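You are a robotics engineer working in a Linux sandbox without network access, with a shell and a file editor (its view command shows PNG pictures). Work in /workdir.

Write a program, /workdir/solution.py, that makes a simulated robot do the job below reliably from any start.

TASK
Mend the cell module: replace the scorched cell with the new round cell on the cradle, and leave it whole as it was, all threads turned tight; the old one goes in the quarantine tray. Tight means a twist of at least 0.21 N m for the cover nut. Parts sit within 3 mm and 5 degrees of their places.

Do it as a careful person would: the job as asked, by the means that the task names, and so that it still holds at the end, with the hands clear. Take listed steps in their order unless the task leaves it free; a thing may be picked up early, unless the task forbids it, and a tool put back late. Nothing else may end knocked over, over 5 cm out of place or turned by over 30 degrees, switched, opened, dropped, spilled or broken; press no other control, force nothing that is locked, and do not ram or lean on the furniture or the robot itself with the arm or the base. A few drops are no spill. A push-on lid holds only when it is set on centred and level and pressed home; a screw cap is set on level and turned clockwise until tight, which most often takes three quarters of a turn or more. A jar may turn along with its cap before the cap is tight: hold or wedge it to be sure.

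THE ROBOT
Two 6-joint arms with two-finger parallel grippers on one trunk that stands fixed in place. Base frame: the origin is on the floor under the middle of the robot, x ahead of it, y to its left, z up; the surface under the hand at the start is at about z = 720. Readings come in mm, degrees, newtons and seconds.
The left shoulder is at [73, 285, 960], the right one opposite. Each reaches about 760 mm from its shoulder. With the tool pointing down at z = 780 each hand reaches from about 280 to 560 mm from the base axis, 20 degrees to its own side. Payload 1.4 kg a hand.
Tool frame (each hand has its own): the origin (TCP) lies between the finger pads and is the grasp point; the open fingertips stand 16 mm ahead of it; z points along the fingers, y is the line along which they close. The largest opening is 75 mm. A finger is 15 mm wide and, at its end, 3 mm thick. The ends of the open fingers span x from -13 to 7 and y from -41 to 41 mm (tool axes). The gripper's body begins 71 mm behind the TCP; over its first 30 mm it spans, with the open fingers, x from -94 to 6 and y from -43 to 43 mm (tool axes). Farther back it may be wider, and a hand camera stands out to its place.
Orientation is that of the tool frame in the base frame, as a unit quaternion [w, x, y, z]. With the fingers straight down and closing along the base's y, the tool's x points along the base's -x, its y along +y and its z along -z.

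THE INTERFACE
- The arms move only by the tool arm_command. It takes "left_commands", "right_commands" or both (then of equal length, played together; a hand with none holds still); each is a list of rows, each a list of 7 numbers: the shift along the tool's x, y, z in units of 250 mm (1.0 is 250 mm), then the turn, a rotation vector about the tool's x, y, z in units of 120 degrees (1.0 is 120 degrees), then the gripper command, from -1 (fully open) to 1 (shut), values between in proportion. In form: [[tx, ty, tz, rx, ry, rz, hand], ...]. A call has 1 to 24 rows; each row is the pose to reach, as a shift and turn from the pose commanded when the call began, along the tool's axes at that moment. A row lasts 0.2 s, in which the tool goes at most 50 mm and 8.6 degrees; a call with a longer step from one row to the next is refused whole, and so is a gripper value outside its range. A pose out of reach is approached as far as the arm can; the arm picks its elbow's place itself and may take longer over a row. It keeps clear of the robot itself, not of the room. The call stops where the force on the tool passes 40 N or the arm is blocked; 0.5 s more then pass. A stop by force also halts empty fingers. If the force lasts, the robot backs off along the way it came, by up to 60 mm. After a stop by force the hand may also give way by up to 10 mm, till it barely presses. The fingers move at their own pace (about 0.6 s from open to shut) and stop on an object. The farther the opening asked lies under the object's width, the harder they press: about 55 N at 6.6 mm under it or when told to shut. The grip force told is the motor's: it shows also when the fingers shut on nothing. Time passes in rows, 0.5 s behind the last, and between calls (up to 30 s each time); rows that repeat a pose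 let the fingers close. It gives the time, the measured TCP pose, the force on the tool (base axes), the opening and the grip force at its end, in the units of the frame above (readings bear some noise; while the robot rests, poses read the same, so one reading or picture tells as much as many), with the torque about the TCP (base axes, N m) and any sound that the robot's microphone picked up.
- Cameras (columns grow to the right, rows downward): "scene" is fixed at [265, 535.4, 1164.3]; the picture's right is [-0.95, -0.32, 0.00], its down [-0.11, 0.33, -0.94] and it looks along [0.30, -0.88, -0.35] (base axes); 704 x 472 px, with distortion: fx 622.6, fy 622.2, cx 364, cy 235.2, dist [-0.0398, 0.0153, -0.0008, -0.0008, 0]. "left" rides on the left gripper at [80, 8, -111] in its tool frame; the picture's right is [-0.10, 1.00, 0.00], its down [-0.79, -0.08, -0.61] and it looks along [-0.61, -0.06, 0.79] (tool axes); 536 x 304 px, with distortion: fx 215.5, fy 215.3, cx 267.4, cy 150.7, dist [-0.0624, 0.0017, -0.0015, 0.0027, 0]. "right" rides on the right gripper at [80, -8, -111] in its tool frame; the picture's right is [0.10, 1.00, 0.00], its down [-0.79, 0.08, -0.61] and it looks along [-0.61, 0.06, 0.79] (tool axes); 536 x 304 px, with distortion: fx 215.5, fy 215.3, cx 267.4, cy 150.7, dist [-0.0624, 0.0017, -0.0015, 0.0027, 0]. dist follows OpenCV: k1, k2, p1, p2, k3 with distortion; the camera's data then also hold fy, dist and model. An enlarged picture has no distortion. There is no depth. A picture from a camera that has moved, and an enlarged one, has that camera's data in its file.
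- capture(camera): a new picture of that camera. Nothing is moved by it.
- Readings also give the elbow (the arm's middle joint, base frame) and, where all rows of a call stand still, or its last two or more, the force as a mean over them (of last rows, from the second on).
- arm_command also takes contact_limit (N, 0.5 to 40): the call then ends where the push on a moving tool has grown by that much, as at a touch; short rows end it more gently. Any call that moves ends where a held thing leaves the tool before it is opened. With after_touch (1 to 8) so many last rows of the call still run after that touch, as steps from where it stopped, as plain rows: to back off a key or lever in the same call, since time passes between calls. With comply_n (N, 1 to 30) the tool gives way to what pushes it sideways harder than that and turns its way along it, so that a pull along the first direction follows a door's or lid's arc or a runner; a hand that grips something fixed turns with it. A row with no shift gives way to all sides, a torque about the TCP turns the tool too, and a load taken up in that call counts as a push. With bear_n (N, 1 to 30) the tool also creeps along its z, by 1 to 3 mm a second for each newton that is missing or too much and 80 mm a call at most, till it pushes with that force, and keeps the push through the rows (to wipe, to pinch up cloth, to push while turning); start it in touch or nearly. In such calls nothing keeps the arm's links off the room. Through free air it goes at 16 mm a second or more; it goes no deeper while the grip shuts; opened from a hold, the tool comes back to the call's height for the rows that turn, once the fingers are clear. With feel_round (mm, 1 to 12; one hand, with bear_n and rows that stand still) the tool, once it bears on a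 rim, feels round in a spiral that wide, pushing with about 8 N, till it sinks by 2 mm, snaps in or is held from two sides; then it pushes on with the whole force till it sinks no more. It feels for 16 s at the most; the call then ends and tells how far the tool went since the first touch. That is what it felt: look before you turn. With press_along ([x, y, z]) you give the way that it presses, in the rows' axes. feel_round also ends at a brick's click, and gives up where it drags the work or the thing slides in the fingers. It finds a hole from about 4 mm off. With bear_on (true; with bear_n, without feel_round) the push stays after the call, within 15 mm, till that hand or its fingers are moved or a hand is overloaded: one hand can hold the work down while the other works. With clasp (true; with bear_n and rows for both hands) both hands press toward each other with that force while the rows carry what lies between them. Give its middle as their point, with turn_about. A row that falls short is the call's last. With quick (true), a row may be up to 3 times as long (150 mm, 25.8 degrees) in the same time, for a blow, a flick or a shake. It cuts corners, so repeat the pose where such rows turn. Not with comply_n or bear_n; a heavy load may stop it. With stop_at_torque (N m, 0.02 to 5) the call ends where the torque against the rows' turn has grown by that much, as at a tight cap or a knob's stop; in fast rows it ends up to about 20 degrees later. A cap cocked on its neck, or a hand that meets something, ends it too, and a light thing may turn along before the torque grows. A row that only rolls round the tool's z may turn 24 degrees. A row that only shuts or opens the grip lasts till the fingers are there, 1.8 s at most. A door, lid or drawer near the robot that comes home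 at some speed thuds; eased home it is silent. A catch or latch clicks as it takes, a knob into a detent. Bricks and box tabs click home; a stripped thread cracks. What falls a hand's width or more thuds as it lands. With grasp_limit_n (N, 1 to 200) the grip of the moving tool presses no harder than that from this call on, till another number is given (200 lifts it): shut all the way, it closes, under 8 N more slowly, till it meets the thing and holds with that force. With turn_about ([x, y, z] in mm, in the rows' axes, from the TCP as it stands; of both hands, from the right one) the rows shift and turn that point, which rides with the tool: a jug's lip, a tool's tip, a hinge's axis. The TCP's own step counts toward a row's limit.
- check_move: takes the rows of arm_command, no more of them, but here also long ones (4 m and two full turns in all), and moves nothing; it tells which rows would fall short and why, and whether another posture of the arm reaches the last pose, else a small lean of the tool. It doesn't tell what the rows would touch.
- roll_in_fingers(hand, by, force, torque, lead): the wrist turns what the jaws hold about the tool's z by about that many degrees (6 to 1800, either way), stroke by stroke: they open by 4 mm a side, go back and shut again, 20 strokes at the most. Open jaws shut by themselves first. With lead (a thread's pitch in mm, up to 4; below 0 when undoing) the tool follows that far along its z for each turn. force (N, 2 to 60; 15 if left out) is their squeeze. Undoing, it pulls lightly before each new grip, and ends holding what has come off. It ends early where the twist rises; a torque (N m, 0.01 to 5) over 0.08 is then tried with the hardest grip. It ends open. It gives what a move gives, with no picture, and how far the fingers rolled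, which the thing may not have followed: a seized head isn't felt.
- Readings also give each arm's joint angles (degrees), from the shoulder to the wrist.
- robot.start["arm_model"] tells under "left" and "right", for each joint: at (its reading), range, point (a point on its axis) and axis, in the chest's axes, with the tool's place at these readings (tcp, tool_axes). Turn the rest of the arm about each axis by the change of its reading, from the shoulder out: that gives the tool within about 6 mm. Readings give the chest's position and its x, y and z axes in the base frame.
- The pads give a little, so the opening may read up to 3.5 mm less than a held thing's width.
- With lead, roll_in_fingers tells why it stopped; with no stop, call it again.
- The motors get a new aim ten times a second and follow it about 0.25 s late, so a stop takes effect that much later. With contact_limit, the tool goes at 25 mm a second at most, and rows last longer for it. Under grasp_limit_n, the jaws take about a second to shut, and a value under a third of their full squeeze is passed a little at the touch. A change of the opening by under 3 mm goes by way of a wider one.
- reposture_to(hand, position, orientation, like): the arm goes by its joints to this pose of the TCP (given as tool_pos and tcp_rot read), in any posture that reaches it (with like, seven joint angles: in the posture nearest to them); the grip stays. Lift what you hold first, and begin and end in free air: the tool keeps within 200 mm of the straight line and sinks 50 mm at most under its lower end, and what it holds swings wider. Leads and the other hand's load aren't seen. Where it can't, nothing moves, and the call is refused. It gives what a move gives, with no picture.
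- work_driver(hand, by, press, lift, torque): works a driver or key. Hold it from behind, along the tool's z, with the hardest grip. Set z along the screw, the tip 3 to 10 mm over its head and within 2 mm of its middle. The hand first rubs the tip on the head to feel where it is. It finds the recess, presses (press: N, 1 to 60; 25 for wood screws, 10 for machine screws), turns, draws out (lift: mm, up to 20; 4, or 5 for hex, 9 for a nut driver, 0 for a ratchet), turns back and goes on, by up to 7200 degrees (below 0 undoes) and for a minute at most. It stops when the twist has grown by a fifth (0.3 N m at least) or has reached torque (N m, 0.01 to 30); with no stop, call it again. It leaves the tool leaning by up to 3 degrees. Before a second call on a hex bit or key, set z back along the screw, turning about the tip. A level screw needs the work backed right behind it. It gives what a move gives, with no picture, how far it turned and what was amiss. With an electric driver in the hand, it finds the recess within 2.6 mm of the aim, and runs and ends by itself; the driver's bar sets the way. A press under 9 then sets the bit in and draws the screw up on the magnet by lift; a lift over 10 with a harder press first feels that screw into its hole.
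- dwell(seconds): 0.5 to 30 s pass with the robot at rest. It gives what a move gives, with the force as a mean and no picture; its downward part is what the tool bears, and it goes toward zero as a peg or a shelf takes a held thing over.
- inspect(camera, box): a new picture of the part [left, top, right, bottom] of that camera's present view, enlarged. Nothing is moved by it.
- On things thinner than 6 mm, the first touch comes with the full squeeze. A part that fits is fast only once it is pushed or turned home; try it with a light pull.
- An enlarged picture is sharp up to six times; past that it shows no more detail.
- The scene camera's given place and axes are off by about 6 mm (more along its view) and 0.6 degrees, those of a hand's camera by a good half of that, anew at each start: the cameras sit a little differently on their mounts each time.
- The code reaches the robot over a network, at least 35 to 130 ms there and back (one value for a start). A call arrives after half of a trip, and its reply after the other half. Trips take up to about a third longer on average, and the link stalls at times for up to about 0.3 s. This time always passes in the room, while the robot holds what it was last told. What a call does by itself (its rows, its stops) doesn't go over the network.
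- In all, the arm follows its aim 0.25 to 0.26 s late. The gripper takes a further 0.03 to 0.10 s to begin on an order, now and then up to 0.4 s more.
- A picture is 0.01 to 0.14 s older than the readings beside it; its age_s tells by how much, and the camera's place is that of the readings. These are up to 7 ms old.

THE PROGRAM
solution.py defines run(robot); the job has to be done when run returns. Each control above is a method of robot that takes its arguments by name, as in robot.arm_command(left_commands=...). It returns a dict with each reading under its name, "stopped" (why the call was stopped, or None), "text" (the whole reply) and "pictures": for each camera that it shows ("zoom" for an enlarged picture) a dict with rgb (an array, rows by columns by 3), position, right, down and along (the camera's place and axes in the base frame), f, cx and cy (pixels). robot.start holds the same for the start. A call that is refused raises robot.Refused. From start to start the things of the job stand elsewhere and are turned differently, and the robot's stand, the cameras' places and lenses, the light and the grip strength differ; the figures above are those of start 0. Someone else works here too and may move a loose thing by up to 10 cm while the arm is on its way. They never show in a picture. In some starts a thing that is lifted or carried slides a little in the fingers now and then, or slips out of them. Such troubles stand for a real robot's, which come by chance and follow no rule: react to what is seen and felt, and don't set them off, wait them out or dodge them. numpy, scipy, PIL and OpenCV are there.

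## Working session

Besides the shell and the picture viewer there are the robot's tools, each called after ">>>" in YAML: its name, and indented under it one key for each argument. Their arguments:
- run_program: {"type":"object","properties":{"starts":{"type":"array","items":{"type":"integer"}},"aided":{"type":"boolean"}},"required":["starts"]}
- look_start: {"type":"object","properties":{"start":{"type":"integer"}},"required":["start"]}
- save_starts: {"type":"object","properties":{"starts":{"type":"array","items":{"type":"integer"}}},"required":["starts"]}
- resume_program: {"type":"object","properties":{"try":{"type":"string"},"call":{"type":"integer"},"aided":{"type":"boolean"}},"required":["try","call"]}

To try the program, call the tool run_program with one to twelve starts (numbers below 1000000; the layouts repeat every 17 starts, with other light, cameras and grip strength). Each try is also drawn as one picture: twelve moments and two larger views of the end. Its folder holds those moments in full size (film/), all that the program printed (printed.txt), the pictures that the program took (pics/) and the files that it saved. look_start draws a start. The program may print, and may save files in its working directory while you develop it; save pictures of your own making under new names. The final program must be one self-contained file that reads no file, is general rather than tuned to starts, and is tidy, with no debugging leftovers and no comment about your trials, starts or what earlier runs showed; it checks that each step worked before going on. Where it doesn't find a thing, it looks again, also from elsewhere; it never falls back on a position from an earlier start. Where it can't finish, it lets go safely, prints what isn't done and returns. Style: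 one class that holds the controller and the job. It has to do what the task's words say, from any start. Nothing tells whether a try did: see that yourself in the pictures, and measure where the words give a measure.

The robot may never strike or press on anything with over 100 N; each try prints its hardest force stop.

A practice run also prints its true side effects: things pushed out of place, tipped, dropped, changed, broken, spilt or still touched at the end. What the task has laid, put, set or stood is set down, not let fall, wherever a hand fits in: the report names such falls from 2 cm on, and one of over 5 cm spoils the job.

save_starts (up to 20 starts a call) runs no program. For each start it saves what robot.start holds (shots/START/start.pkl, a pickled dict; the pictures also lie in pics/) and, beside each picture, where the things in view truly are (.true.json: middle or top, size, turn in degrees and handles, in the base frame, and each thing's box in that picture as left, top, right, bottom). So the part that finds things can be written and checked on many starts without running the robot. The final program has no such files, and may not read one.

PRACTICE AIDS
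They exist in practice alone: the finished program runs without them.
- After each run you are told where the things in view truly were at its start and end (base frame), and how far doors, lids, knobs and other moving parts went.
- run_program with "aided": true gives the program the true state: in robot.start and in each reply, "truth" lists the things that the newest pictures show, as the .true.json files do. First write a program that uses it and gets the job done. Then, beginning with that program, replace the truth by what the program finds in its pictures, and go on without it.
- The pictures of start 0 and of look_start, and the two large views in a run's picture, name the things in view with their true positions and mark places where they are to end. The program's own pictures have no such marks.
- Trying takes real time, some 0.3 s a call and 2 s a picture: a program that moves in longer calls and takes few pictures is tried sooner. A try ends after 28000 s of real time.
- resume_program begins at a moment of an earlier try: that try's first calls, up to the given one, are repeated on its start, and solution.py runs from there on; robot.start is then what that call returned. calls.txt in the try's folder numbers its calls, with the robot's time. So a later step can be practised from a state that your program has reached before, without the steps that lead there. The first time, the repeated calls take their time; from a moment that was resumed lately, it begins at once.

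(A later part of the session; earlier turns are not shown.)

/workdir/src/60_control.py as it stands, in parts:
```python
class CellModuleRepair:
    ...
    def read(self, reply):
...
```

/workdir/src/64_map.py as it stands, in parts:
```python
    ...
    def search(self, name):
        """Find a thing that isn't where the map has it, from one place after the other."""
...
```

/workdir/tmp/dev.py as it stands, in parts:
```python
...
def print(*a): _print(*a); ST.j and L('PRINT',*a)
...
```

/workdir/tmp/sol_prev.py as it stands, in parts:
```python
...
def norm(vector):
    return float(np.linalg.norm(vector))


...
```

View /workdir/tmp/m.png

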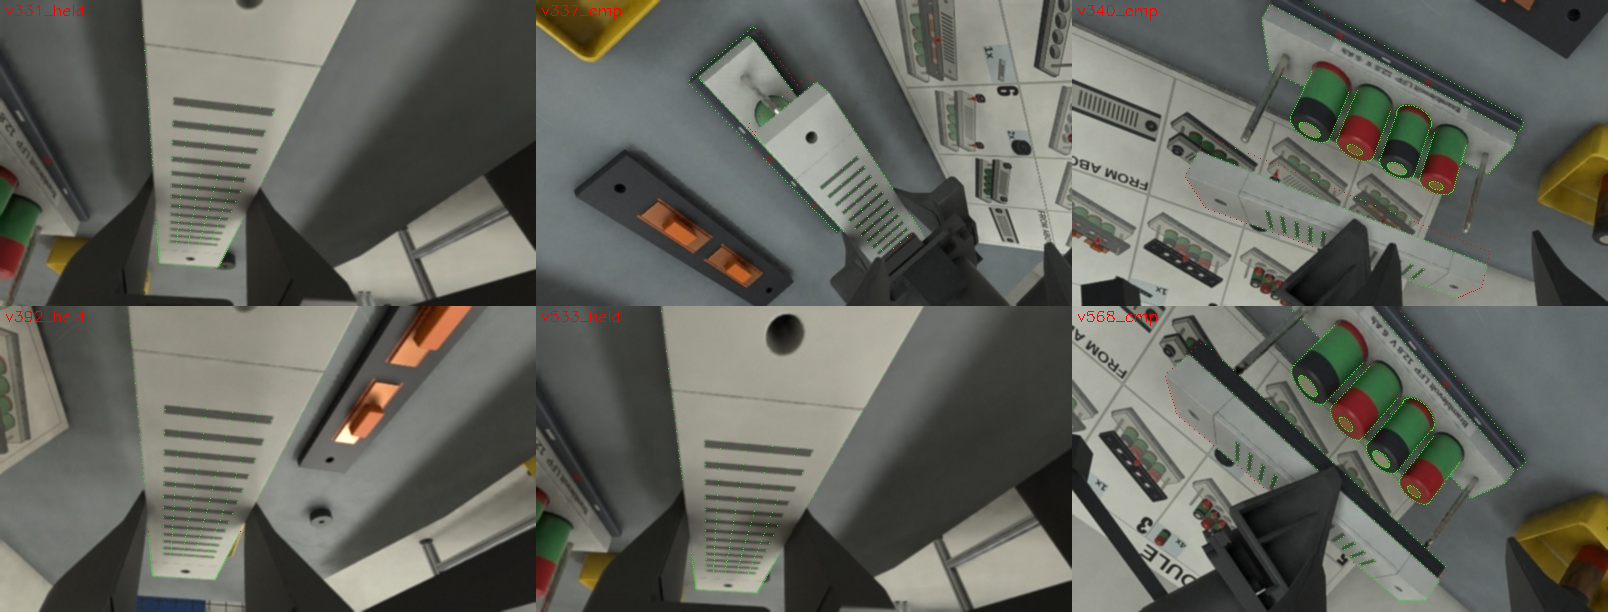

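```bash
cd /workdir; cat > tmp/ls.py <<'E'
import sys,re,glob,numpy as np
n=0
for d in sorted(glob.glob('runs/0[345]*')):
    try: L=open(d+'/log.txt').read().split('\n')
    except Exception: continue
    cur=None; seq=[]; out=[]; st=None
    for l in L:
        if '=====' in l: st=l.split('=====')[1].split()[0]
        m=re.search(r'close \w (lid|\w+ cell|\w+ nut) G\((\S+)',l)
        if m: cur=m.group(1); seq=[]; out.append((st,cur,m.group(2),seq))
        m=re.search(r'check_hold \w = (\w+) .*mid\[([^\]]*)\] ax\[([^\]]*)\]',l)
        if m and cur: seq.append((m.group(1),np.array(m.group(2).split(),float)))
    for st,cur,g,seq in out:
        if cur=='lid' and seq:
            n+=1
            dev=[(ok[0],round(float(np.linalg.norm(p-[-3.5,0,3.3])),0)) for ok,p in seq]
            if any(ok=='F' or v>4 for ok,v in dev): print(d[5:],st,g,[ (ok[0],*p.tolist()) for ok,p in seq[:3]])
print(n)
E
python3 tmp/ls.py; cat src/70_handle.py
```

```text
032_start14 3 -180 [('T', 0.6, 1.3, 0.7), ('T', 0.0, 0.9, 0.1)]
032_start2 3 -175 [('T', -1.9, -0.1, -1.0), ('T', -2.3, -0.1, -0.7)]
037_start14 None -160 [('T', -5.1, 1.3, 3.5), ('T', -5.5, 0.9, 3.6), ('T', -5.6, 0.8, 3.4)]
041_start20 3 -180 [('T', -1.2, 0.4, -0.6), ('T', -0.9, 0.7, -0.5)]
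042_start38 7 -165 [('T', -5.8, 0.3, 7.1), ('T', -6.2, -0.1, 7.0)]
042_start41 7 -175 [('F', -0.7, -0.4, 2.5)]
043_start41 None -175 [('T', 0.2, 0.3, 19.2)]
044_start41 None -175 [('T', -0.8, 0.7, 18.3)]
050_start34 7 -155 [('T', -14.0, 0.2, 6.8), ('T', -13.9, 0.0, 6.9)]
051_start56 7 -160 [('T', 2.9, 0.1, 16.8), ('T', 2.9, -0.3, 17.0), ('T', 3.0, 0.0, 16.6)]
98

    # ------------------------------------------------------------ picking and placing

    def move(self, arm, pose, pace=8.0):
        if not self.slide(arm, pose, pace):
            raise Trouble(f"the {arm.name} hand was stopped: {self.reason}")

    def close(self, arm, name, grasp):
        self.grip(arm, grasp.width - 12)
        if not -5 < arm.gap - grasp.width < 2.5:
            raise Trouble(f"the fingers missed the {name}")

    def hold(self, arm, name, grasp, pose):
        """Note that the hand has a part, which has this pose."""
        arm.held = SimpleNamespace(name=name, grasp=inv(self.tool(arm)) @ pose, width=grasp.width, opening=grasp.opening)
        self.note(name, pose, "hand")

    def check_hold(self, arm):
        """Make sure that the hand still has its part, and measure how that sits in the fingers."""
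        held, kind, tool = arm.held, kind_of(arm.held.name), self.tool(arm)
        if arm.gap < held.width - 6:
            raise Trouble(f"the {held.name} slipped out of the fingers")
        view = self.snap(arm, carry(tool @ held.grasp, corners(kind.look)), 10)
        axes = np.abs(held.grasp[:3, :3].T)
        spread = np.r_[axes @ (4, 0.7, 4), np.minimum(axes @ (1, 6, 1), (9, 9, 9 if held.name == "lid" else 0.01))]
        middle = carry(held.grasp, kind.middle)
        centred = shift(y=-middle[1]) @ held.grasp

        def best(guesses):
            return max((fit_edges(view, kind.look, guess, spread, 4, (), kind.middle) for guess in guesses),
                       key=lambda fit: fit.count * fit.support)

        fit = best([tool @ centred])
        if fit.support < 0.9:
            fit = best(tool @ shift(x, 0, z) @ centred for x in (-5, 0, 5) for z in (-5, 0, 5, 10))
        if held.name == "lid":
            fit = best(fit.pose @ shift(x) for x in (0, -SLOT_PITCH, SLOT_PITCH))
        if fit.support > 0.6:
            held.grasp = inv(tool) @ fit.pose
        return fit.support > 0.6

    def take(self, arm, name, grasp):
        """Grip a part and lift it clear; False if it was not where it was expected."""
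        planned = self.where(name)
        tool, lift = self.best_tool(arm, name, planned, grasp)[1], self.lift_at(name, planned)
        self.grip(arm, grasp.opening)
        self.go(arm, solve(arm, tool @ shift(z=-35)))
        seen = self.locate(arm, name)
        if seen is None:
            return False
        tool, spare = seen @ inv(planned) @ tool, grasp.opening - grasp.width
        for back in (24, 0):
            self.move(arm, tool @ shift(z=-back), 5)
            self.settle(arm, tool @ shift(z=-back), across=min(1.5, spare / 6), depth=1.2 + back / 6, tilt=1.5)
        before = self.tool(arm)
        self.close(arm, name, grasp)
        self.hold(arm, name, grasp, self.tool(arm) @ inv(before) @ seen)
        tool = seen @ inv(arm.held.grasp)
        for rise in np.linspace(0, lift, 4)[1:]:
            self.move(arm, shift(z=rise) @ tool, 5)
        self.check_hold(arm)
        return True

    def tool_for(self, arm, pose):
        """The cost and the best pose of the tool that sets the held part down at a pose; it may sit a little deep."""
        held, hand = arm.held, hand_balls(arm.held.opening)
        lowest = (carry(pose @ inv(held.grasp), hand[:, :3])[:, 2] - hand[:, 3]).min()
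        slack = shift(z=4 + np.clip(TABLE + 1 - lowest, 0, 8))
        cost, tool = self.best_tool(arm, held.name, slack @ pose, Grasp(inv(held.grasp), held.width, held.opening))
        return cost, inv(slack) @ tool

    def hover(self, arm, pose, aside=(0, 0, 0)):
        """Carry the held part over a pose; returns that pose, turned about the part's axis as suits the arm best."""
        held = arm.held
        tool = self.tool_for(arm, pose)[1]
        self.go(arm, solve(arm, shift(*(aside + Z * self.lift_at(held.name, pose))) @ tool))
        pose = tool @ held.grasp
        self.check_hold(arm)
        return pose

    def lower(self, arm, pose, beyond=15.0):
        """Lower the held part to a pose and past it till it bears; returns how far above the pose it came to rest."""
        tool = pose @ inv(arm.held.grasp)
        for depth in np.arange(0, beyond + 1, 4.0):
            self.move(arm, shift(z=-depth) @ tool, 3)
            over = self.tool(arm)[2, 3] - tool[2, 3]
            if over + depth > 5.5:
                break
        return over

    def let_go(self, arm, opening):
        """Take the strain off the arm, then open the fingers."""
        self.send(arm, [arm.joints] * 2)
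        self.grip(arm, opening)

    def release(self, arm):
        """Let go of the held part and draw back."""
        held, arm.held = arm.held, None
        self.note(held.name, self.tool(arm) @ held.grasp)
        roomy = self.room(arm, arm.joints, [held.name], held.opening + 10) > min(3, self.room(arm, arm.joints, [held.name], held.opening) - 1)
        self.let_go(arm, held.opening + 10 * roomy)
        for length in (14, 24):
            self.draw_back(arm, length)

    def set_down(self, arm, pose):
        """Set the held part on the table or in the tray, and see that it stays."""
        name = arm.held.name
        self.move(arm, shift(z=6) @ pose @ inv(arm.held.grasp), 5)
        self.settle(arm, shift(z=5) @ pose @ inv(arm.held.grasp), across=3, depth=3, tilt=1.0, tries=4)
        self.lower(arm, pose)
        self.release(arm)
        self.things[name].pose = resting(name, self.things[name].pose, floor_of(name, pose))
        if self.examine(arm, name) is None:
            self.search(name)

    def handiest(self, arm, goals):
        """Of poses with their costs, the best one for the held part as it sits in the fingers, or None."""
        best = (np.inf, None)
        for pose, cost in sorted(goals, key=lambda goal: goal[1]):
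            if cost + 2 < best[0] and norm((carry(pose, kind_of(arm.held.name).middle) - arm.root)[:2]) < 720:
                best = min(best, (cost + self.tool_for(arm, pose)[0], pose), key=lambda choice: choice[0])
        return best[1]

    def put_aside(self, arm):
        """Set the held part on the handiest free spot."""
        pose = self.handiest(arm, self.rests(arm.held.name, self.tool(arm)[:3, 3]))
        if pose is None:
            raise Trouble(f"there is no free spot for the {arm.held.name}")
        self.set_down(arm, self.hover(arm, pose))

    def fetch(self, name, goals, grasps, **limits):
        """Take a part with an arm and a grasp that can bring it to a goal; goals gives their poses and costs anew."""
        for _ in range(8):
            leg = self.plan(name, goals(), grasps, **limits)
            if self.take(leg.arm, name, leg.grasp):
                end = self.handiest(leg.arm, [(leg.end, 0.0)])
                if end is None and leg.final:
                    end = self.handiest(leg.arm, goals())
                if end is None:
                    self.put_aside(leg.arm)
                elif leg.final:
                    return leg.arm, end
                else:
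                    self.set_down(leg.arm, self.hover(leg.arm, end))
        raise Trouble(f"the {name} could not be picked up")

    def lay_aside(self, name, grasps, tilts=None):
        """Take a part and set it on free table."""
        arm, pose = self.fetch(name, lambda: self.rests(name, self.where(name)[:3, 3], tilts), grasps)
        self.set_down(arm, self.hover(arm, pose))
```

```bash
cd /workdir; cat src/64_map.py
```

```text
    # ------------------------------------------------------------ the map

    def note(self, name, pose, place="table", shape=None):
        """Put a thing on the map; the pose and shape of a part whose place is the module are in the module's axes."""
        self.things[name] = SimpleNamespace(pose=pose, place=place, shape=shape or kind_of(name).body)

    def fitted(self):
        return [name for name, thing in self.things.items() if thing.place == "module"]

    def where(self, name):
        thing = self.things[name]
        return self.things["module"].pose @ thing.pose if thing.place == "module" else thing.pose

    def look_of(self, name):
        if name == "module":
            return join(*(self.things[part].shape for part in [name] + self.fitted()))
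        return kind_of(name).look

    def obstacles(self, ignore=()):
        """Shape and pose of all that stands on the table."""
        module = self.things.get("module")
        return [(thing.shape, module.pose if thing.place == "module" else thing.pose) for name, thing in self.things.items()
                if name not in ignore and (module.place if thing.place == "module" else thing.place) not in ("hand", "lost")]

    def screens(self, name, hand):
        """What may hide a thing from the camera of this hand."""
        found = self.obstacles([name] + (self.fitted() if name == "module" else []))
        for arm in self.arms:
            if arm.held and arm.held.name != name:
                found.append((kind_of(arm.held.name).body, self.tool(arm) @ arm.held.grasp))
            if arm.held and arm.name != hand:
                found.append((hand_shape(arm.gap), self.tool(arm)))
        return found

    def park(self, arm):
        if np.abs(lookouts(arm)[-1] - arm.joints).max() > 4:
            self.travel(arm, lookouts(arm)[-1])

    def go(self, arm, joints):
        """Travel, with the other arm out of the way."""
        self.park(self.other(arm))
        self.travel(arm, joints)

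    def guesses(self, view, name, centre, half):
        """Poses that a thing may have in a picture."""
        if name in PAINT:
            floor = CRADLE_AXIS - 16 if self.things[name].place == "cradle" else 0.0
            return cell_guesses(view, PAINT[name], centre, half, floor, self.screens(name, view.hand))
        if name in NUTS:
            poses = nut_guesses(view, centre, half)
            if "lid" in self.fitted():
                poses += nut_guesses(view, self.where("lid")[:2, 3], 130, self.where("lid"))
            return [pose for pose in poses if self.clearance(pose[None, :3, 3] + 20 * Z, [name]) > 10]
        if name == "tray":
            return tray_guesses(view, centre, half)
        if name == "module" and "lid" not in self.fitted():
            return []
        poses = lid_guesses(view, TABLE + LID_TOP - LID_BOTTOM * (name == "lid"), centre, min(half, 300))
        return [pose if pose[:3, 0] @ self.things[name].pose[:3, 0] > 0 else pose @ spin(Z * 180) for pose in poses]

    def measure(self, view, name, guesses, reach=5.0):
        """The best fit of a thing in a picture from these guesses, or None if none is credible."""
        kind, screens = kind_of(name), self.screens(name, view.hand)
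        shape = self.look_of(name)
        fits = [fit_edges(view, shape, guess, kind.spread, reach * (1 + (name == "tray")), screens, kind.middle) for guess in guesses]
        fits = [fit for fit in fits if fit.support > 0.65 and fit.count > (35 if name != "module" else 55 if fit.support > 0.88 else 100)]
        if name in NUTS:
            twins = [self.where(twin)[:3, 3] for twin in NUTS if twin != name and self.things[twin].place != "lost"]
            fits = [fit for fit in fits if all(norm(twin - fit.pose[:3, 3]) > 22 for twin in twins)]
        if name in PAINT:
            module = self.things["module"]
            fits = [fit for fit in fits if distance(module.shape, (inv(module.pose) @ fit.pose)[None, :3, 3]) > 8
                    and np.diff(cell_likeness(view, [fit.pose, fit.pose @ spin(X * 180)], PAINT[name], screens)) < 0.3]
        return max(fits, key=lambda fit: fit.count * fit.support, default=None)

    def examine(self, arm, name, border=12.0):
        """Measure a thing at about its place on the map, and put the map right; its pose as this arm sees it, or None."""
        thing = self.things[name]
        view = self.snap(arm, carry(thing.pose, corners(self.look_of(name))), border)
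        fit = self.measure(view, name, [thing.pose])
        nearby = [shift(*offset) for offset in 6 * np.array([0 * Z, X, -X, Y, -Y])]
        if fit is None or fit.support < 0.9:
            fit = self.measure(view, name, [*(nearby @ thing.pose), *self.guesses(view, name, thing.pose[:2, 3], 130 + border)])
        if fit is None:
            fit = self.measure(view, name, [shift(*turn(Z * yaw) @ X * far) @ thing.pose for far in (11, 18) for yaw in range(0, 360, 45)])
        if name in NUTS and thing.place == "lost":
            for offsets in (nearby, nearby[:1]):
                poses = tumbled(name, thing.pose if fit is None else self.settled(name, fit.pose), (0, 45, 90, 180))
                fit = self.measure(view, name, [offset @ pose for offset in offsets for pose in poses])
        if fit is None:
            return None
        thing.pose, thing.view = self.settled(name, fit.pose, floor_of(name, thing.pose)), view
        if thing.place == "cradle":
            self.note("cradle", level(*thing.pose[:2, 3], heading(thing.pose[:3, 2])), shape=CRADLE)
        return fit.pose

    @staticmethod
    def settled(name, pose, floor=TABLE):
        """The pose at rest of a thing seen in this pose: on this floor, the table or the lid, or else on whatever bears it."""
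        seen = max(TABLE, floor_of(name, pose)) if kind_of(name).weight else TABLE
        return resting(name, pose, next((height for height in (floor, TABLE, TABLE + LID_TOP) if abs(height - seen) < 14), seen))

    def spot(self, arm, name, view):
        """Look closely at whatever in a wide picture may be this thing; True once it is found."""
        thing = self.things[name]
        known = thing.pose
        centres = [(x, y) for x in (380, 600) for y in (-400, -130, 130, 400)]
        if name in ("module", "lid"):
            top = TABLE + LID_TOP - LID_BOTTOM * (name == "lid")
            tiles = [np.array([(x + dx, y + dy, top) for dx in (-100, 100) for dy in (-130, 130)]) for x, y in centres]
            tiles = [tile for tile in tiles if in_sight(view, carry(inv(view.pose), tile.mean(0)))]
            tiles.sort(key=lambda tile: norm(tile.mean(0) - known[:3, 3]))
            found = (self.guesses(self.snap(arm, tile), name, tile.mean(0), 260) for tile in tiles)
            guesses = (poses[len(poses) // 2] for poses in found if poses)
        else:
            guesses = sorted(self.guesses(view, name, (550, 0), 600), key=lambda pose: norm(pose[:3, 3] - known[:3, 3]))[:8]
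        for guess in guesses:
            thing.pose = resting(name, guess, TABLE if name in ("module", "lid") else floor_of(name, guess))
            if self.examine(arm, name, 40) is not None:
                return True
        thing.pose = known
        return False

    def search(self, name):
        """Find a thing that isn't where the map has it, from one place after the other."""
        if self.fell_home(name):
            return
        thing = self.things[name]
        thing.place = "lost" if name in NUTS else thing.place
        around = thing.pose[:3, 3] * (1, 1, 0) + [(x, y, TABLE + 20) for x in (-90, 90) for y in (-90, 90)]
        arms = sorted(self.arms, key=lambda arm: norm(arm.read_pose[:3, 3] - thing.pose[:3, 3]))
        stations = [(arms[0], None)] + [(arm, joints) for arm in arms for joints in lookouts(arm)[::-1]]
        for arm in arms:
            close = self.viewpoints(arm, around, 1500, 170, 300)
            stations += [(arm, close[index]) for index in spread_out(close, 3)[:len(close)]]
        for arm, joints in stations:
            if joints is not None:
                self.go(arm, joints)
            if self.spot(arm, name, self.snap(arm)):
                thing.place = "table" if thing.place == "lost" else thing.place
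                return
        raise Trouble(f"the {name} is nowhere to be seen")

    def locate(self, arm, name):
        """The pose of a thing as this arm sees it, if it is about where the map has it; else it is sought, and None."""
        thing = self.things[name]
        if thing.place == "module":
            seen = self.locate(arm, "module")
            return None if seen is None else seen @ thing.pose
        expected, seen = thing.pose, self.examine(arm, name)
        if seen is None:
            self.search(name)
        elif name in ("tray", "module") or between(seen[:3, 2], expected[:3, 2]) < 15:
            moved = carry(thing.pose, corners(self.look_of(name))) - carry(expected, corners(self.look_of(name)))
            return seen if np.linalg.norm(moved, axis=1).max() < 22 else None
        return None

    def module_seen(self, arm):
        seen = self.locate(arm, "module")
        if seen is None:
            raise Trouble("the module has been moved")
        return seen

    def stations(self, name):
        """Bring the hands' cameras to one place after the other from which they see the whole of a thing; yields the arm."""
        pose = self.where(name)
        for arm in sorted(self.arms, key=lambda arm: norm(arm.root - pose[:3, 3])):
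            close = self.viewpoints(arm, carry(pose, corners(self.look_of(name))), 2500, 110, 260)
            for index in spread_out(close, 2, np.abs(close - arm.joints).sum(1).argmin()) if len(close) else ():
                self.park(self.other(arm))
                if self.route(arm, close[index]) is not None:
                    self.travel(arm, close[index])
                    yield arm

    def face(self, name):
        """Bring a hand's camera to where it sees the whole of a thing; returns its arm."""
        for arm in self.stations(name):
            return arm
        raise Trouble(f"no camera can be brought to the {name}")

    def glance(self, arm, name):
        """The pose of a part that should be at its place on the module and how far it is off that, or None and infinity."""
        expected, kind = self.where(name), kind_of(name)
        view = self.snap(arm, carry(expected, corners(kind.look)), 20)
        fit = self.measure(view, name, [shift(z=rise) @ expected for rise in (0, -3, 3, 8, 16) + (28, 40) * (name == "lid")])
        if fit is None or between(fit.pose[:3, 2], expected[:3, 2]) > 15:
            return None, np.inf
        return fit.pose, norm(carry(fit.pose, kind.middle) - carry(expected, kind.middle))

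    def confirm(self, name, arm=None):
        """Look, from better places too, whether a part sits at its place on the module; if not, put the map right."""
        if arm and self.glance(arm, name)[1] < 7:
            return
        for arm in self.stations(name):
            if name != "lid":
                self.examine(arm, "module")
            pose, off = self.glance(arm, name)
            if off < 7:
                return
            if pose is not None:
                return self.note(name, self.settled(name, pose), "lost" if name in NUTS else "table")
        self.note(name, self.where(name), "lost")

    def seat_of(self, name):
        """Pose and shape, in the module's axes, of a part that is just set on its place; None if it has none."""
        if name in NUTS:
            return shift(NUTS[name], 0, LID_TOP + THREAD), nut_on_stud(NUTS[name])
        return (np.eye(4), LID) if name == "lid" else self.pocket if name in PAINT else None

    def fell_home(self, name):
        """Whether a part that was lost near its place on the module is seen there or close by."""
        last, seat = self.things[name].pose, self.seat_of(name)
        if seat is None or norm((self.things["module"].pose @ seat[0] - last)[:2, 3]) > 60:
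            return False
        self.note(name, seat[0], "module", seat[1])
        self.confirm(name)
        return self.things[name].place != "lost"

    def sight(self, arm):
        """Add a sighting of the module to the calibration; a module that has been moved gets a new stand."""
        module, expected = self.things["module"], self.things["module"].pose
        doubt = (70, 40, 25, 20, 12)[min(len(arm.sightings), 4)]
        seen = self.examine(arm, "module", doubt * 0.7)
        if seen is not None:
            if not self.stands or norm((seen @ shift(z=80) - expected @ shift(z=80))[:3, 3]) > doubt:
                self.stands.append(module.pose)
            noise = np.array([0.4, 0.4, 0.4, 0.12, 0.1, 0.1]) * max(1, norm(module.view.pose[:3, 3] - seen[:3, 3]) / 350) ** 2
            arm.sightings.append((module.view, inv(module.view.pose) @ seen, noise, len(self.stands) - 1))
            self.calibrate()

    def survey(self):
        """Find the module, the free table and the other things, and calibrate both arms on the module."""
        for arm in self.arms:
            self.anchor(arm)
        for arm in sorted(self.arms, key=lambda arm: -abs(arm.read_pose[1, 3])):
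            self.park(arm)
            self.find_mount(arm)
        self.note("module", level(510, 0, -90), "lost", join(BASE, *(cell_in_pocket(x, True) for x in POCKETS)))
        self.note("lid", np.eye(4), "module")
        for name, x in NUTS.items():
            self.note(name, shift(x, 0, LID_TOP), "module", nut_on_stud(x))
        self.search("module")
        views = []
        for arm in self.arms:
            for joints in lookouts(arm):
                self.go(arm, joints)
                views.append((arm, self.snap(arm)))
                self.sight(arm)
        self.map_table(views)
        for arm in self.arms:
            module = self.things["module"].pose
            close = self.viewpoints(arm, carry(module, [(x, y, LID_TOP) for x in np.linspace(-110, 110, 9) for y in (-27, 27)]), 1500)
            weights = np.array([3, 1.5, 1, 1, 1.5, 0.6])
            close = [close[index] for index in spread_out(close * weights, 6)[:len(close)]]
            while close:
                self.go(arm, close.pop(int(np.argmin([norm((joints - arm.joints) * weights) for joints in close]))))
                self.sight(arm)
        self.map_table(views)

    def map_table(self, views):
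        """Map the bare table, the board, the tray and the new cell from the wide pictures."""
        for arm, view in views:
            view.pose = self.camera(arm, view)
        views, module = [view for _, view in views], self.things["module"].pose
        grid, bare, bright = table_map(views, module)
        self.table = SimpleNamespace(corner=grid[0, 0], depth=5 * cv2.distanceTransform(bare.astype(np.uint8), cv2.DIST_L2, 5))
        boards = [[fit_edges(view, BOARD_FACE, guess, (25, 8, 3, 3, 0.5, 2), 20, [(WHOLE, module)]) for view in views]
                  for guess in board_guesses(grid, bare, bright)]
        fits = max(([fit for fit in fits if fit.support > 0.6] for fits in boards), key=lambda fits: sum(fit.count for fit in fits), default=[])
        if sum(fit.count for fit in fits) > 400:
            poses = np.array([fit.pose for fit in fits if fit.count > 0.5 * max(other.count for other in fits)])
            middle = np.median(poses, 0)
            self.note("board", level(*middle[:2, 3], heading(middle[:3, 0])) @ spin(-X * BOARD_LEAN), shape=BOARD)
        self.note("tray", module, "lost")
        fits = [self.measure(view, "tray", self.guesses(view, "tray", (550, 0), 600)) for view in views]
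        if any(fits):
            self.note("tray", resting("tray", max(filter(None, fits), key=lambda fit: fit.count * fit.support).pose))
        else:
            self.search("tray")
        self.note("new cell", module, "cradle")
        poses = [pose for view in views for pose in self.guesses(view, "new cell", (550, 0), 600)[:1] if abs(pose[2, 2]) < 0.7]
        if poses:
            pose = min(poses, key=lambda pose: sum(min(norm(pose[:3, 3] - other[:3, 3]), 40) for other in poses))
            self.note("new cell", pose, "cradle")
            self.note("cradle", level(*pose[:2, 3], heading(pose[:3, 2])), shape=CRADLE)
        else:
            self.search("new cell")

    def rests(self, name, near, tilts=None):
        """Poses in which a part can be left on free table, each with a cost that prefers room and a short way.

        A nut stays the way up that it is, unless tilts are given.
        """
        if name == "lid":
            poses = [level(0, 0, heading(self.things["module"].pose[:3, 0]) + yaw, -LID_BOTTOM) for yaw in range(-60, 61, 20)]
            foot, radius = np.array([(x, 0, 88) for x in (-85, -42, 0, 42, 85)]), 37
        elif name in NUTS:
            poses = tumbled(name, level(0, 0), tilts or [90 * round(between(self.where(name)[:3, 2], Z) / 90)])
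            foot, radius = np.array([(0, 0, 9)]), 14
        else:
            poses = [standing(Z * (TABLE + 35), up) for up in (True, False)] + [lying(Z * (TABLE + 16), yaw) for yaw in range(0, 360, 30)]
            foot, radius = np.array([(0, 0, -20), (0, 0, 20)]), 20
        pitch = 25 if len(poses) < 10 else 50
        places = np.array([shift(x, y) for x in range(250, 680, pitch) for y in range(-600, 601, pitch)])
        poses = (places[:, None] @ np.array(poses)).reshape(-1, 4, 4)
        points = carry(poses, foot)
        cells = np.clip(np.round((points - self.table.corner)[..., 1::-1] / 5).astype(int), 0, len(self.table.depth) - 1)
        inland = self.table.depth[cells[..., 0], cells[..., 1]].min(1) - radius
        room = self.clearance(points, [name]).min(1) - radius
        if name in NUTS and "old cell" not in self.things:
            room = np.minimum(room, distance(LID, carry(inv(self.lid_rest()), points)).min(1) - radius)
        costs = np.maximum(70 - room, 0) / 8 + np.maximum(70 - inland, 0) / 8 + np.linalg.norm(poses[:, :2, 3] - near[:2], axis=1) / 100
        if name != "new cell" and "new cell" in self.things:
            costs += np.maximum(200 - np.linalg.norm((points - self.things["new cell"].pose[:3, 3])[..., :2], axis=2).min(1), 0) / 10
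        if name in PAINT:
            costs += 25 * (np.abs(poses[:, 2, 2]) < 0.7)
        costs += np.maximum(28 - np.minimum(room, inland), 0)
        good = (inland > 12) & (room > 14) & (np.hypot(poses[:, 0, 3] - 60, np.abs(poses[:, 1, 3]) - 300) < 560)
        return list(zip(poses[good], costs[good]))

    def lid_rest(self):
        """Where the lid is going to be laid."""
        return self.plan("lid", self.rests("lid", self.where("lid")[:3, 3]), lid_grasps()).end
```

```bash
cd /workdir; grep -n -i "lid\b\|lid_" src/*.py | grep -v "^src/64_\|^src/80_\|^src/70_\|^src/72_\|^src/30_\|slid" | cut -c1-220; sed -n 75,200p src/54_kinds.py; cat src/66_choose.py
```

```text
src/20_shapes.py:21:    return Shape([solid for shape in shapes for solid in shape.solids],
src/20_shapes.py:90:    for solid in shape.solids:
src/20_shapes.py:91:        if isinstance(solid, Box):
src/20_shapes.py:92:            first = (np.subtract(solid.low, margin) - eye) / way
src/20_shapes.py:93:            second = (np.add(solid.high, margin) - eye) / way
src/20_shapes.py:96:            start = eye[:2] - (solid.x, solid.y)
src/20_shapes.py:99:            half = np.sqrt(np.maximum(middle ** 2 - (start @ start - (solid.radius + margin) ** 2) / square, 0))
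src/20_shapes.py:100:            first, second = ((height - eye[2]) / way[..., 2] for height in (solid.bottom - margin, solid.top + margin))
src/20_shapes.py:110:    for solid in shape.solids:
src/20_shapes.py:111:        if isinstance(solid, Box):
src/20_shapes.py:112:            outside = np.maximum(solid.low - points, points - solid.high)
src/20_shapes.py:114:            outside = np.stack([np.hypot(points[..., 0] - solid.x, points[..., 1] - solid.y) - solid.radius,
src/20_shapes.py:115:                                np.maximum(solid.bottom - points[..., 2], points[..., 2] - solid.top)], -1)
src/20_shapes.py:122:    rows = [part for solid in shape.solids if solid.colour is not None
src/20_shapes.py:123:            for part in (box_outline if isinstance(solid, Box) else drum_outline)(solid, eye)]
src/20_shapes.py:131:    spans = [(solid.low, solid.high) if isinstance(solid, Box) else
src/20_shapes.py:132:             ((solid.x - solid.radius, solid.y - solid.radius, solid.bottom),
src/20_shapes.py:133:              (solid.x + solid.radius, solid.y + solid.radius, solid.top)) for solid in shape.solids]
src/40_kin.py:54:    with np.errstate(invalid="ignore"):
src/50_vision.py:149:def lid_guesses(view, height, centre, half):
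src/50_vision.py:150:    """Poses of the lid that agree with a row of dark slots at about this height."""
src/50_vision.py:171:    model = np.array([(10 * number, 18 * sign, LID_TOP) for number in numbers for sign in (1, -1)])
src/52_find.py:67:def nut_guesses(view, centre, half, lid=None):
src/52_find.py:68:    """Poses of a nut at the dark patches of about its size: on the table, or on the lid if its pose is given."""
src/52_find.py:69:    floor = 0.0 if lid is None else LID_TOP
src/52_find.py:71:    if lid is not None:
src/52_find.py:72:        shown &= distance(COVER, carry(inv(lid), grid)) < 15
src/52_find.py:75:    dark = (grey < (0.72 if lid is None else 0.5) * ground) & shown
src/54_kinds.py:11:         "lid": Kind(LID, LID, (0, 0, 90), (5, 5, 6, 2, 2, 3), 3.6,
src/54_kinds.py:26:    return SPINS[:1] if name == "lid" else SPINS
src/54_kinds.py:31:    return Z * (LID_BOTTOM if name == "lid" else -35 * np.sign(pose[2, 2]) if name in PAINT else 0)
src/54_kinds.py:70:def lid_grasps():
src/54_kinds.py:72:    return [Grasp(spin(Z * half) @ from_above(LID_BOTTOM + 2.5, lean), 54.0, OPENING, abs(lean) / 4)
src/54_kinds.py:78:    return min(carry(pose, corners(Shape([solid])))[:, 2].min() if isinstance(solid, Box) else
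src/54_kinds.py:79:               carry(pose, [(solid.x, solid.y, solid.bottom), (solid.x, solid.y, solid.top)])[:, 2].min()
src/54_kinds.py:80:               - solid.radius * norm(pose[2, :2]) for solid in kind_of(name).body.solids)
src/66_choose.py:26:        start, stops = self.where(name), [] if name == "lid" else self.rests(name, goals[0][0][:3, 3])
src/66_choose.py:68:            return 48.0 if name == "lid" else 80.0 if name in PAINT else 20.0
src/75_nuts.py:15:        foot, choices = carry(self.things["module"].pose, (NUTS[name], 0, LID_TOP)), []
src/75_nuts.py:24:        rise = self.things[name].pose[2, 3] - LID_TOP if name in self.fitted() else THREAD
src/75_nuts.py:28:        """See where the stud leaves the lid, and set the ends of the strokes and the last heading that is far from stretched."""
src/75_nuts.py:29:        work.foot = carry(self.module_seen(work.arm), (NUTS[work.name], 0, LID_TOP))
src/75_nuts.py:61:            self.things[work.name].pose[2, 3] = LID_TOP + work.rise
src/75_nuts.py:95:            return self.tool(arm)[2, 3] - (work.foot if seen is None else carry(seen, (NUTS[work.name], 0, LID_TOP)))[2]
src/75_nuts.py:149:            work.foot = self.line_up(arm, seat, STUD_TOP - LID_TOP - THREAD, 0.4 * attempt * (attempt > 1))[:3, 3] - Z * THREAD
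src/75_nuts.py:155:                return self.note(work.name, shift(NUTS[work.name], 0, LID_TOP + work.rise), "module", nut_on_stud(NUTS[work.name]))
src/75_nuts.py:159:        """Run a nut down till it is about to bear: tightened alone, it would lever the lid up.
src/75_nuts.py:163:        if name not in self.fitted() or self.things[name].pose[2, 3] >= LID_TOP + THREAD:

def floor_of(name, pose):
    """The height of the lowest point of a thing in this pose."""
    return min(carry(pose, corners(Shape([solid])))[:, 2].min() if isinstance(solid, Box) else
               carry(pose, [(solid.x, solid.y, solid.bottom), (solid.x, solid.y, solid.top)])[:, 2].min()
               - solid.radius * norm(pose[2, :2]) for solid in kind_of(name).body.solids)


def resting(name, pose, floor=TABLE):
    """The pose at rest on a floor of this height that is nearest to a measured one; a round part may lean on something."""
    rotation, middle = turn(Z * heading(pose[:3, 0])), kind_of(name).middle
    if name in PAINT or name in NUTS:
        tilt = between(pose[:3, 2], Z)
        tilt = tilt if 22 < tilt % 90 < 68 else 90 * round(tilt / 90)
        rotation = turn(Z * heading(pose[:3, 2]) * (0 < tilt < 180)) @ turn(Y * tilt)
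    pose = frame(rotation, carry(pose, middle) - rotation @ middle)
    return shift(z=floor - floor_of(name, pose)) @ pose


def tumbled(name, pose, tilts):
    """A round part at the same spot, tilted in all directions by each of these angles."""
    middle, floor = kind_of(name).middle, floor_of(name, pose)
    turns = [turn(Z * yaw) @ turn(Y * tilt) for tilt in tilts for yaw in range(0, 360, 30 if tilt % 180 else 360)]
    poses = [frame(rotation, carry(pose, middle) - rotation @ middle) for rotation in turns]
    return [shift(z=floor - floor_of(name, pose)) @ pose for pose in poses]


def lookouts(arm):
    """High poses from which the hand's camera sees the table; the arm waits in the last one."""
    return [solve(arm, pointing_down((x, y * arm.side, z), yaw * arm.side, lean)) for x, y, z, yaw, lean in
            ((380, 110, 1020, 0, 24), (330, 200, 990, -15, 0), (340, 420, 1000, 12, 6), (310, 380, 1020, -12, 24))]


def spread_out(points, count, first=0):
    """Indices of so many points that lie far from each other."""
    chosen = [first]
    while len(chosen) < min(count, len(points)):
        chosen.append(int(np.linalg.norm(points[:, None] - points[chosen], axis=2).min(1).argmax()))
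    return chosen

    # ------------------------------------------------------------ choosing arm, grasp and way

    def ease(self, arm, name, tools, opening, lift):
        """How well the open hand fits at each of these poses, behind it and above it: spare room and reach, up to 14 mm."""
        joints = solve(arm, np.stack([tools, tools @ shift(z=-35), shift(z=lift) @ tools]))
        reach = np.minimum(np.minimum(14, 1.2 * leeway(joints[0]) - 3), spare_reach(joints).min(0))
        spare, good = reach.copy(), reach > 0
        if good.any():
            spare[good] = np.minimum(reach[good], self.room(arm, joints[:, good], [name], opening, alone=True).min(0))
        return spare, reach

    def best_tool(self, arm, name, pose, grasp):
        """The cost and the best of the tool's poses that hold a part at this pose with this grasp."""
        tools = pose @ spins_of(name) @ grasp.pose
        spare, reach = self.ease(arm, name, tools, grasp.opening, self.lift_at(name, pose))
        around = np.maximum(np.roll(spare, 1), -2) + np.maximum(np.roll(spare, -1), -2)
        best = np.argmax(spare + 0.1 * around + 0.1 * reach + 0.03 * leeway(solve(arm, tools)))
        return (24 / (spare[best] + 0.5) + (14 - reach[best]) / 2 if spare[best] > 1 else np.inf), tools[best]

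    def plan(self, name, goals, grasps, last=None, steepest=90.0):
        """Arm, grasp and end pose of the first leg of the cheapest way to a goal, by way of the table if need be.

        Goals come with their costs. At the goal the tool may lean by steepest at the most; last names its arm and grasp.
        """
        start, stops = self.where(name), [] if name == "lid" else self.rests(name, goals[0][0][:3, 3])
        poses, extra = map(np.array, zip((start, 0.0), *goals, *stops))
        is_goal = np.arange(len(poses)) <= len(goals)
        is_goal[0] = False
        ways = [(arm, grasp) for arm in self.arms for grasp in grasps]
        price = 12 + np.array([grasp.cost for _, grasp in ways])
        costs = np.full((len(ways), len(poses)), np.inf)
        for row, (arm, grasp) in zip(costs, ways):
            tools, hand = poses[:, None] @ (spins_of(name)[::2] @ grasp.pose), hand_balls(grasp.opening)
            over = (tools[..., 2, :3] @ hand[:, :3].T + tools[..., 2, 3:] - hand[:, 3]).min(-1) - TABLE
            may_end = (-tools[..., 2, 2] > np.cos(np.radians(steepest + 1))) & (not last or (last[0] is arm and last[1] is grasp))
            good = (over > -1) & (may_end | ~is_goal[:, None])
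            reach = np.full(good.shape, -1.0)
            reach[good] = np.minimum(14, spare_reach(inverse(arm, tools[good])) + 2)
            spare = np.minimum(over + 2, reach)
            row[:] = np.where(spare > 1, 24 / (np.abs(spare) + 0.5) + (14 - reach) / 2, np.inf).min(1)
        checked = set()
        while True:
            so_far, steps = np.where(np.arange(len(poses)) == 0, 0.0, np.inf), []
            for _ in range(3 if stops else 1):
                taken = np.where(is_goal, np.inf, so_far) + costs
                put = (taken.min(1) + price)[:, None] + costs + extra
                steps.append((taken.argmin(1), put.argmin(0), np.where(is_goal, put.min(0), np.inf)))
                so_far = put.min(0)
            count, end = np.unravel_index(np.argmin([total for _, _, total in steps]), (len(steps), len(poses)))
            if np.isinf(steps[count][2][end]):
                raise Trouble(f"no arm can move the {name} to its place")
            legs = []
            for source, way, _ in steps[count::-1]:
                legs.append((way[end], source[way[end]], end))
                end = legs[-1][1]
            unchecked = {(way, place) for way, *places in legs for place in places} - checked
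            if not unchecked:
                way, _, end = legs[-1]
                return SimpleNamespace(arm=ways[way][0], grasp=ways[way][1], end=poses[end], final=is_goal[end], legs=legs)
            for way, place in unchecked:
                costs[way, place] = self.best_tool(ways[way][0], name, poses[place], ways[way][1])[0]
            checked |= unchecked

    def lift_at(self, name, pose):
        """How far a part at this pose must rise to be clear."""
        if norm(carry(inv(self.things["module"].pose), pose[:3, 3])[:2] * (0.3, 1)) < 36:
            return 48.0 if name == "lid" else 80.0 if name in PAINT else 20.0
        return 50.0 if norm((pose - self.things["tray"].pose)[:2, 3]) < 70 else 30.0
```

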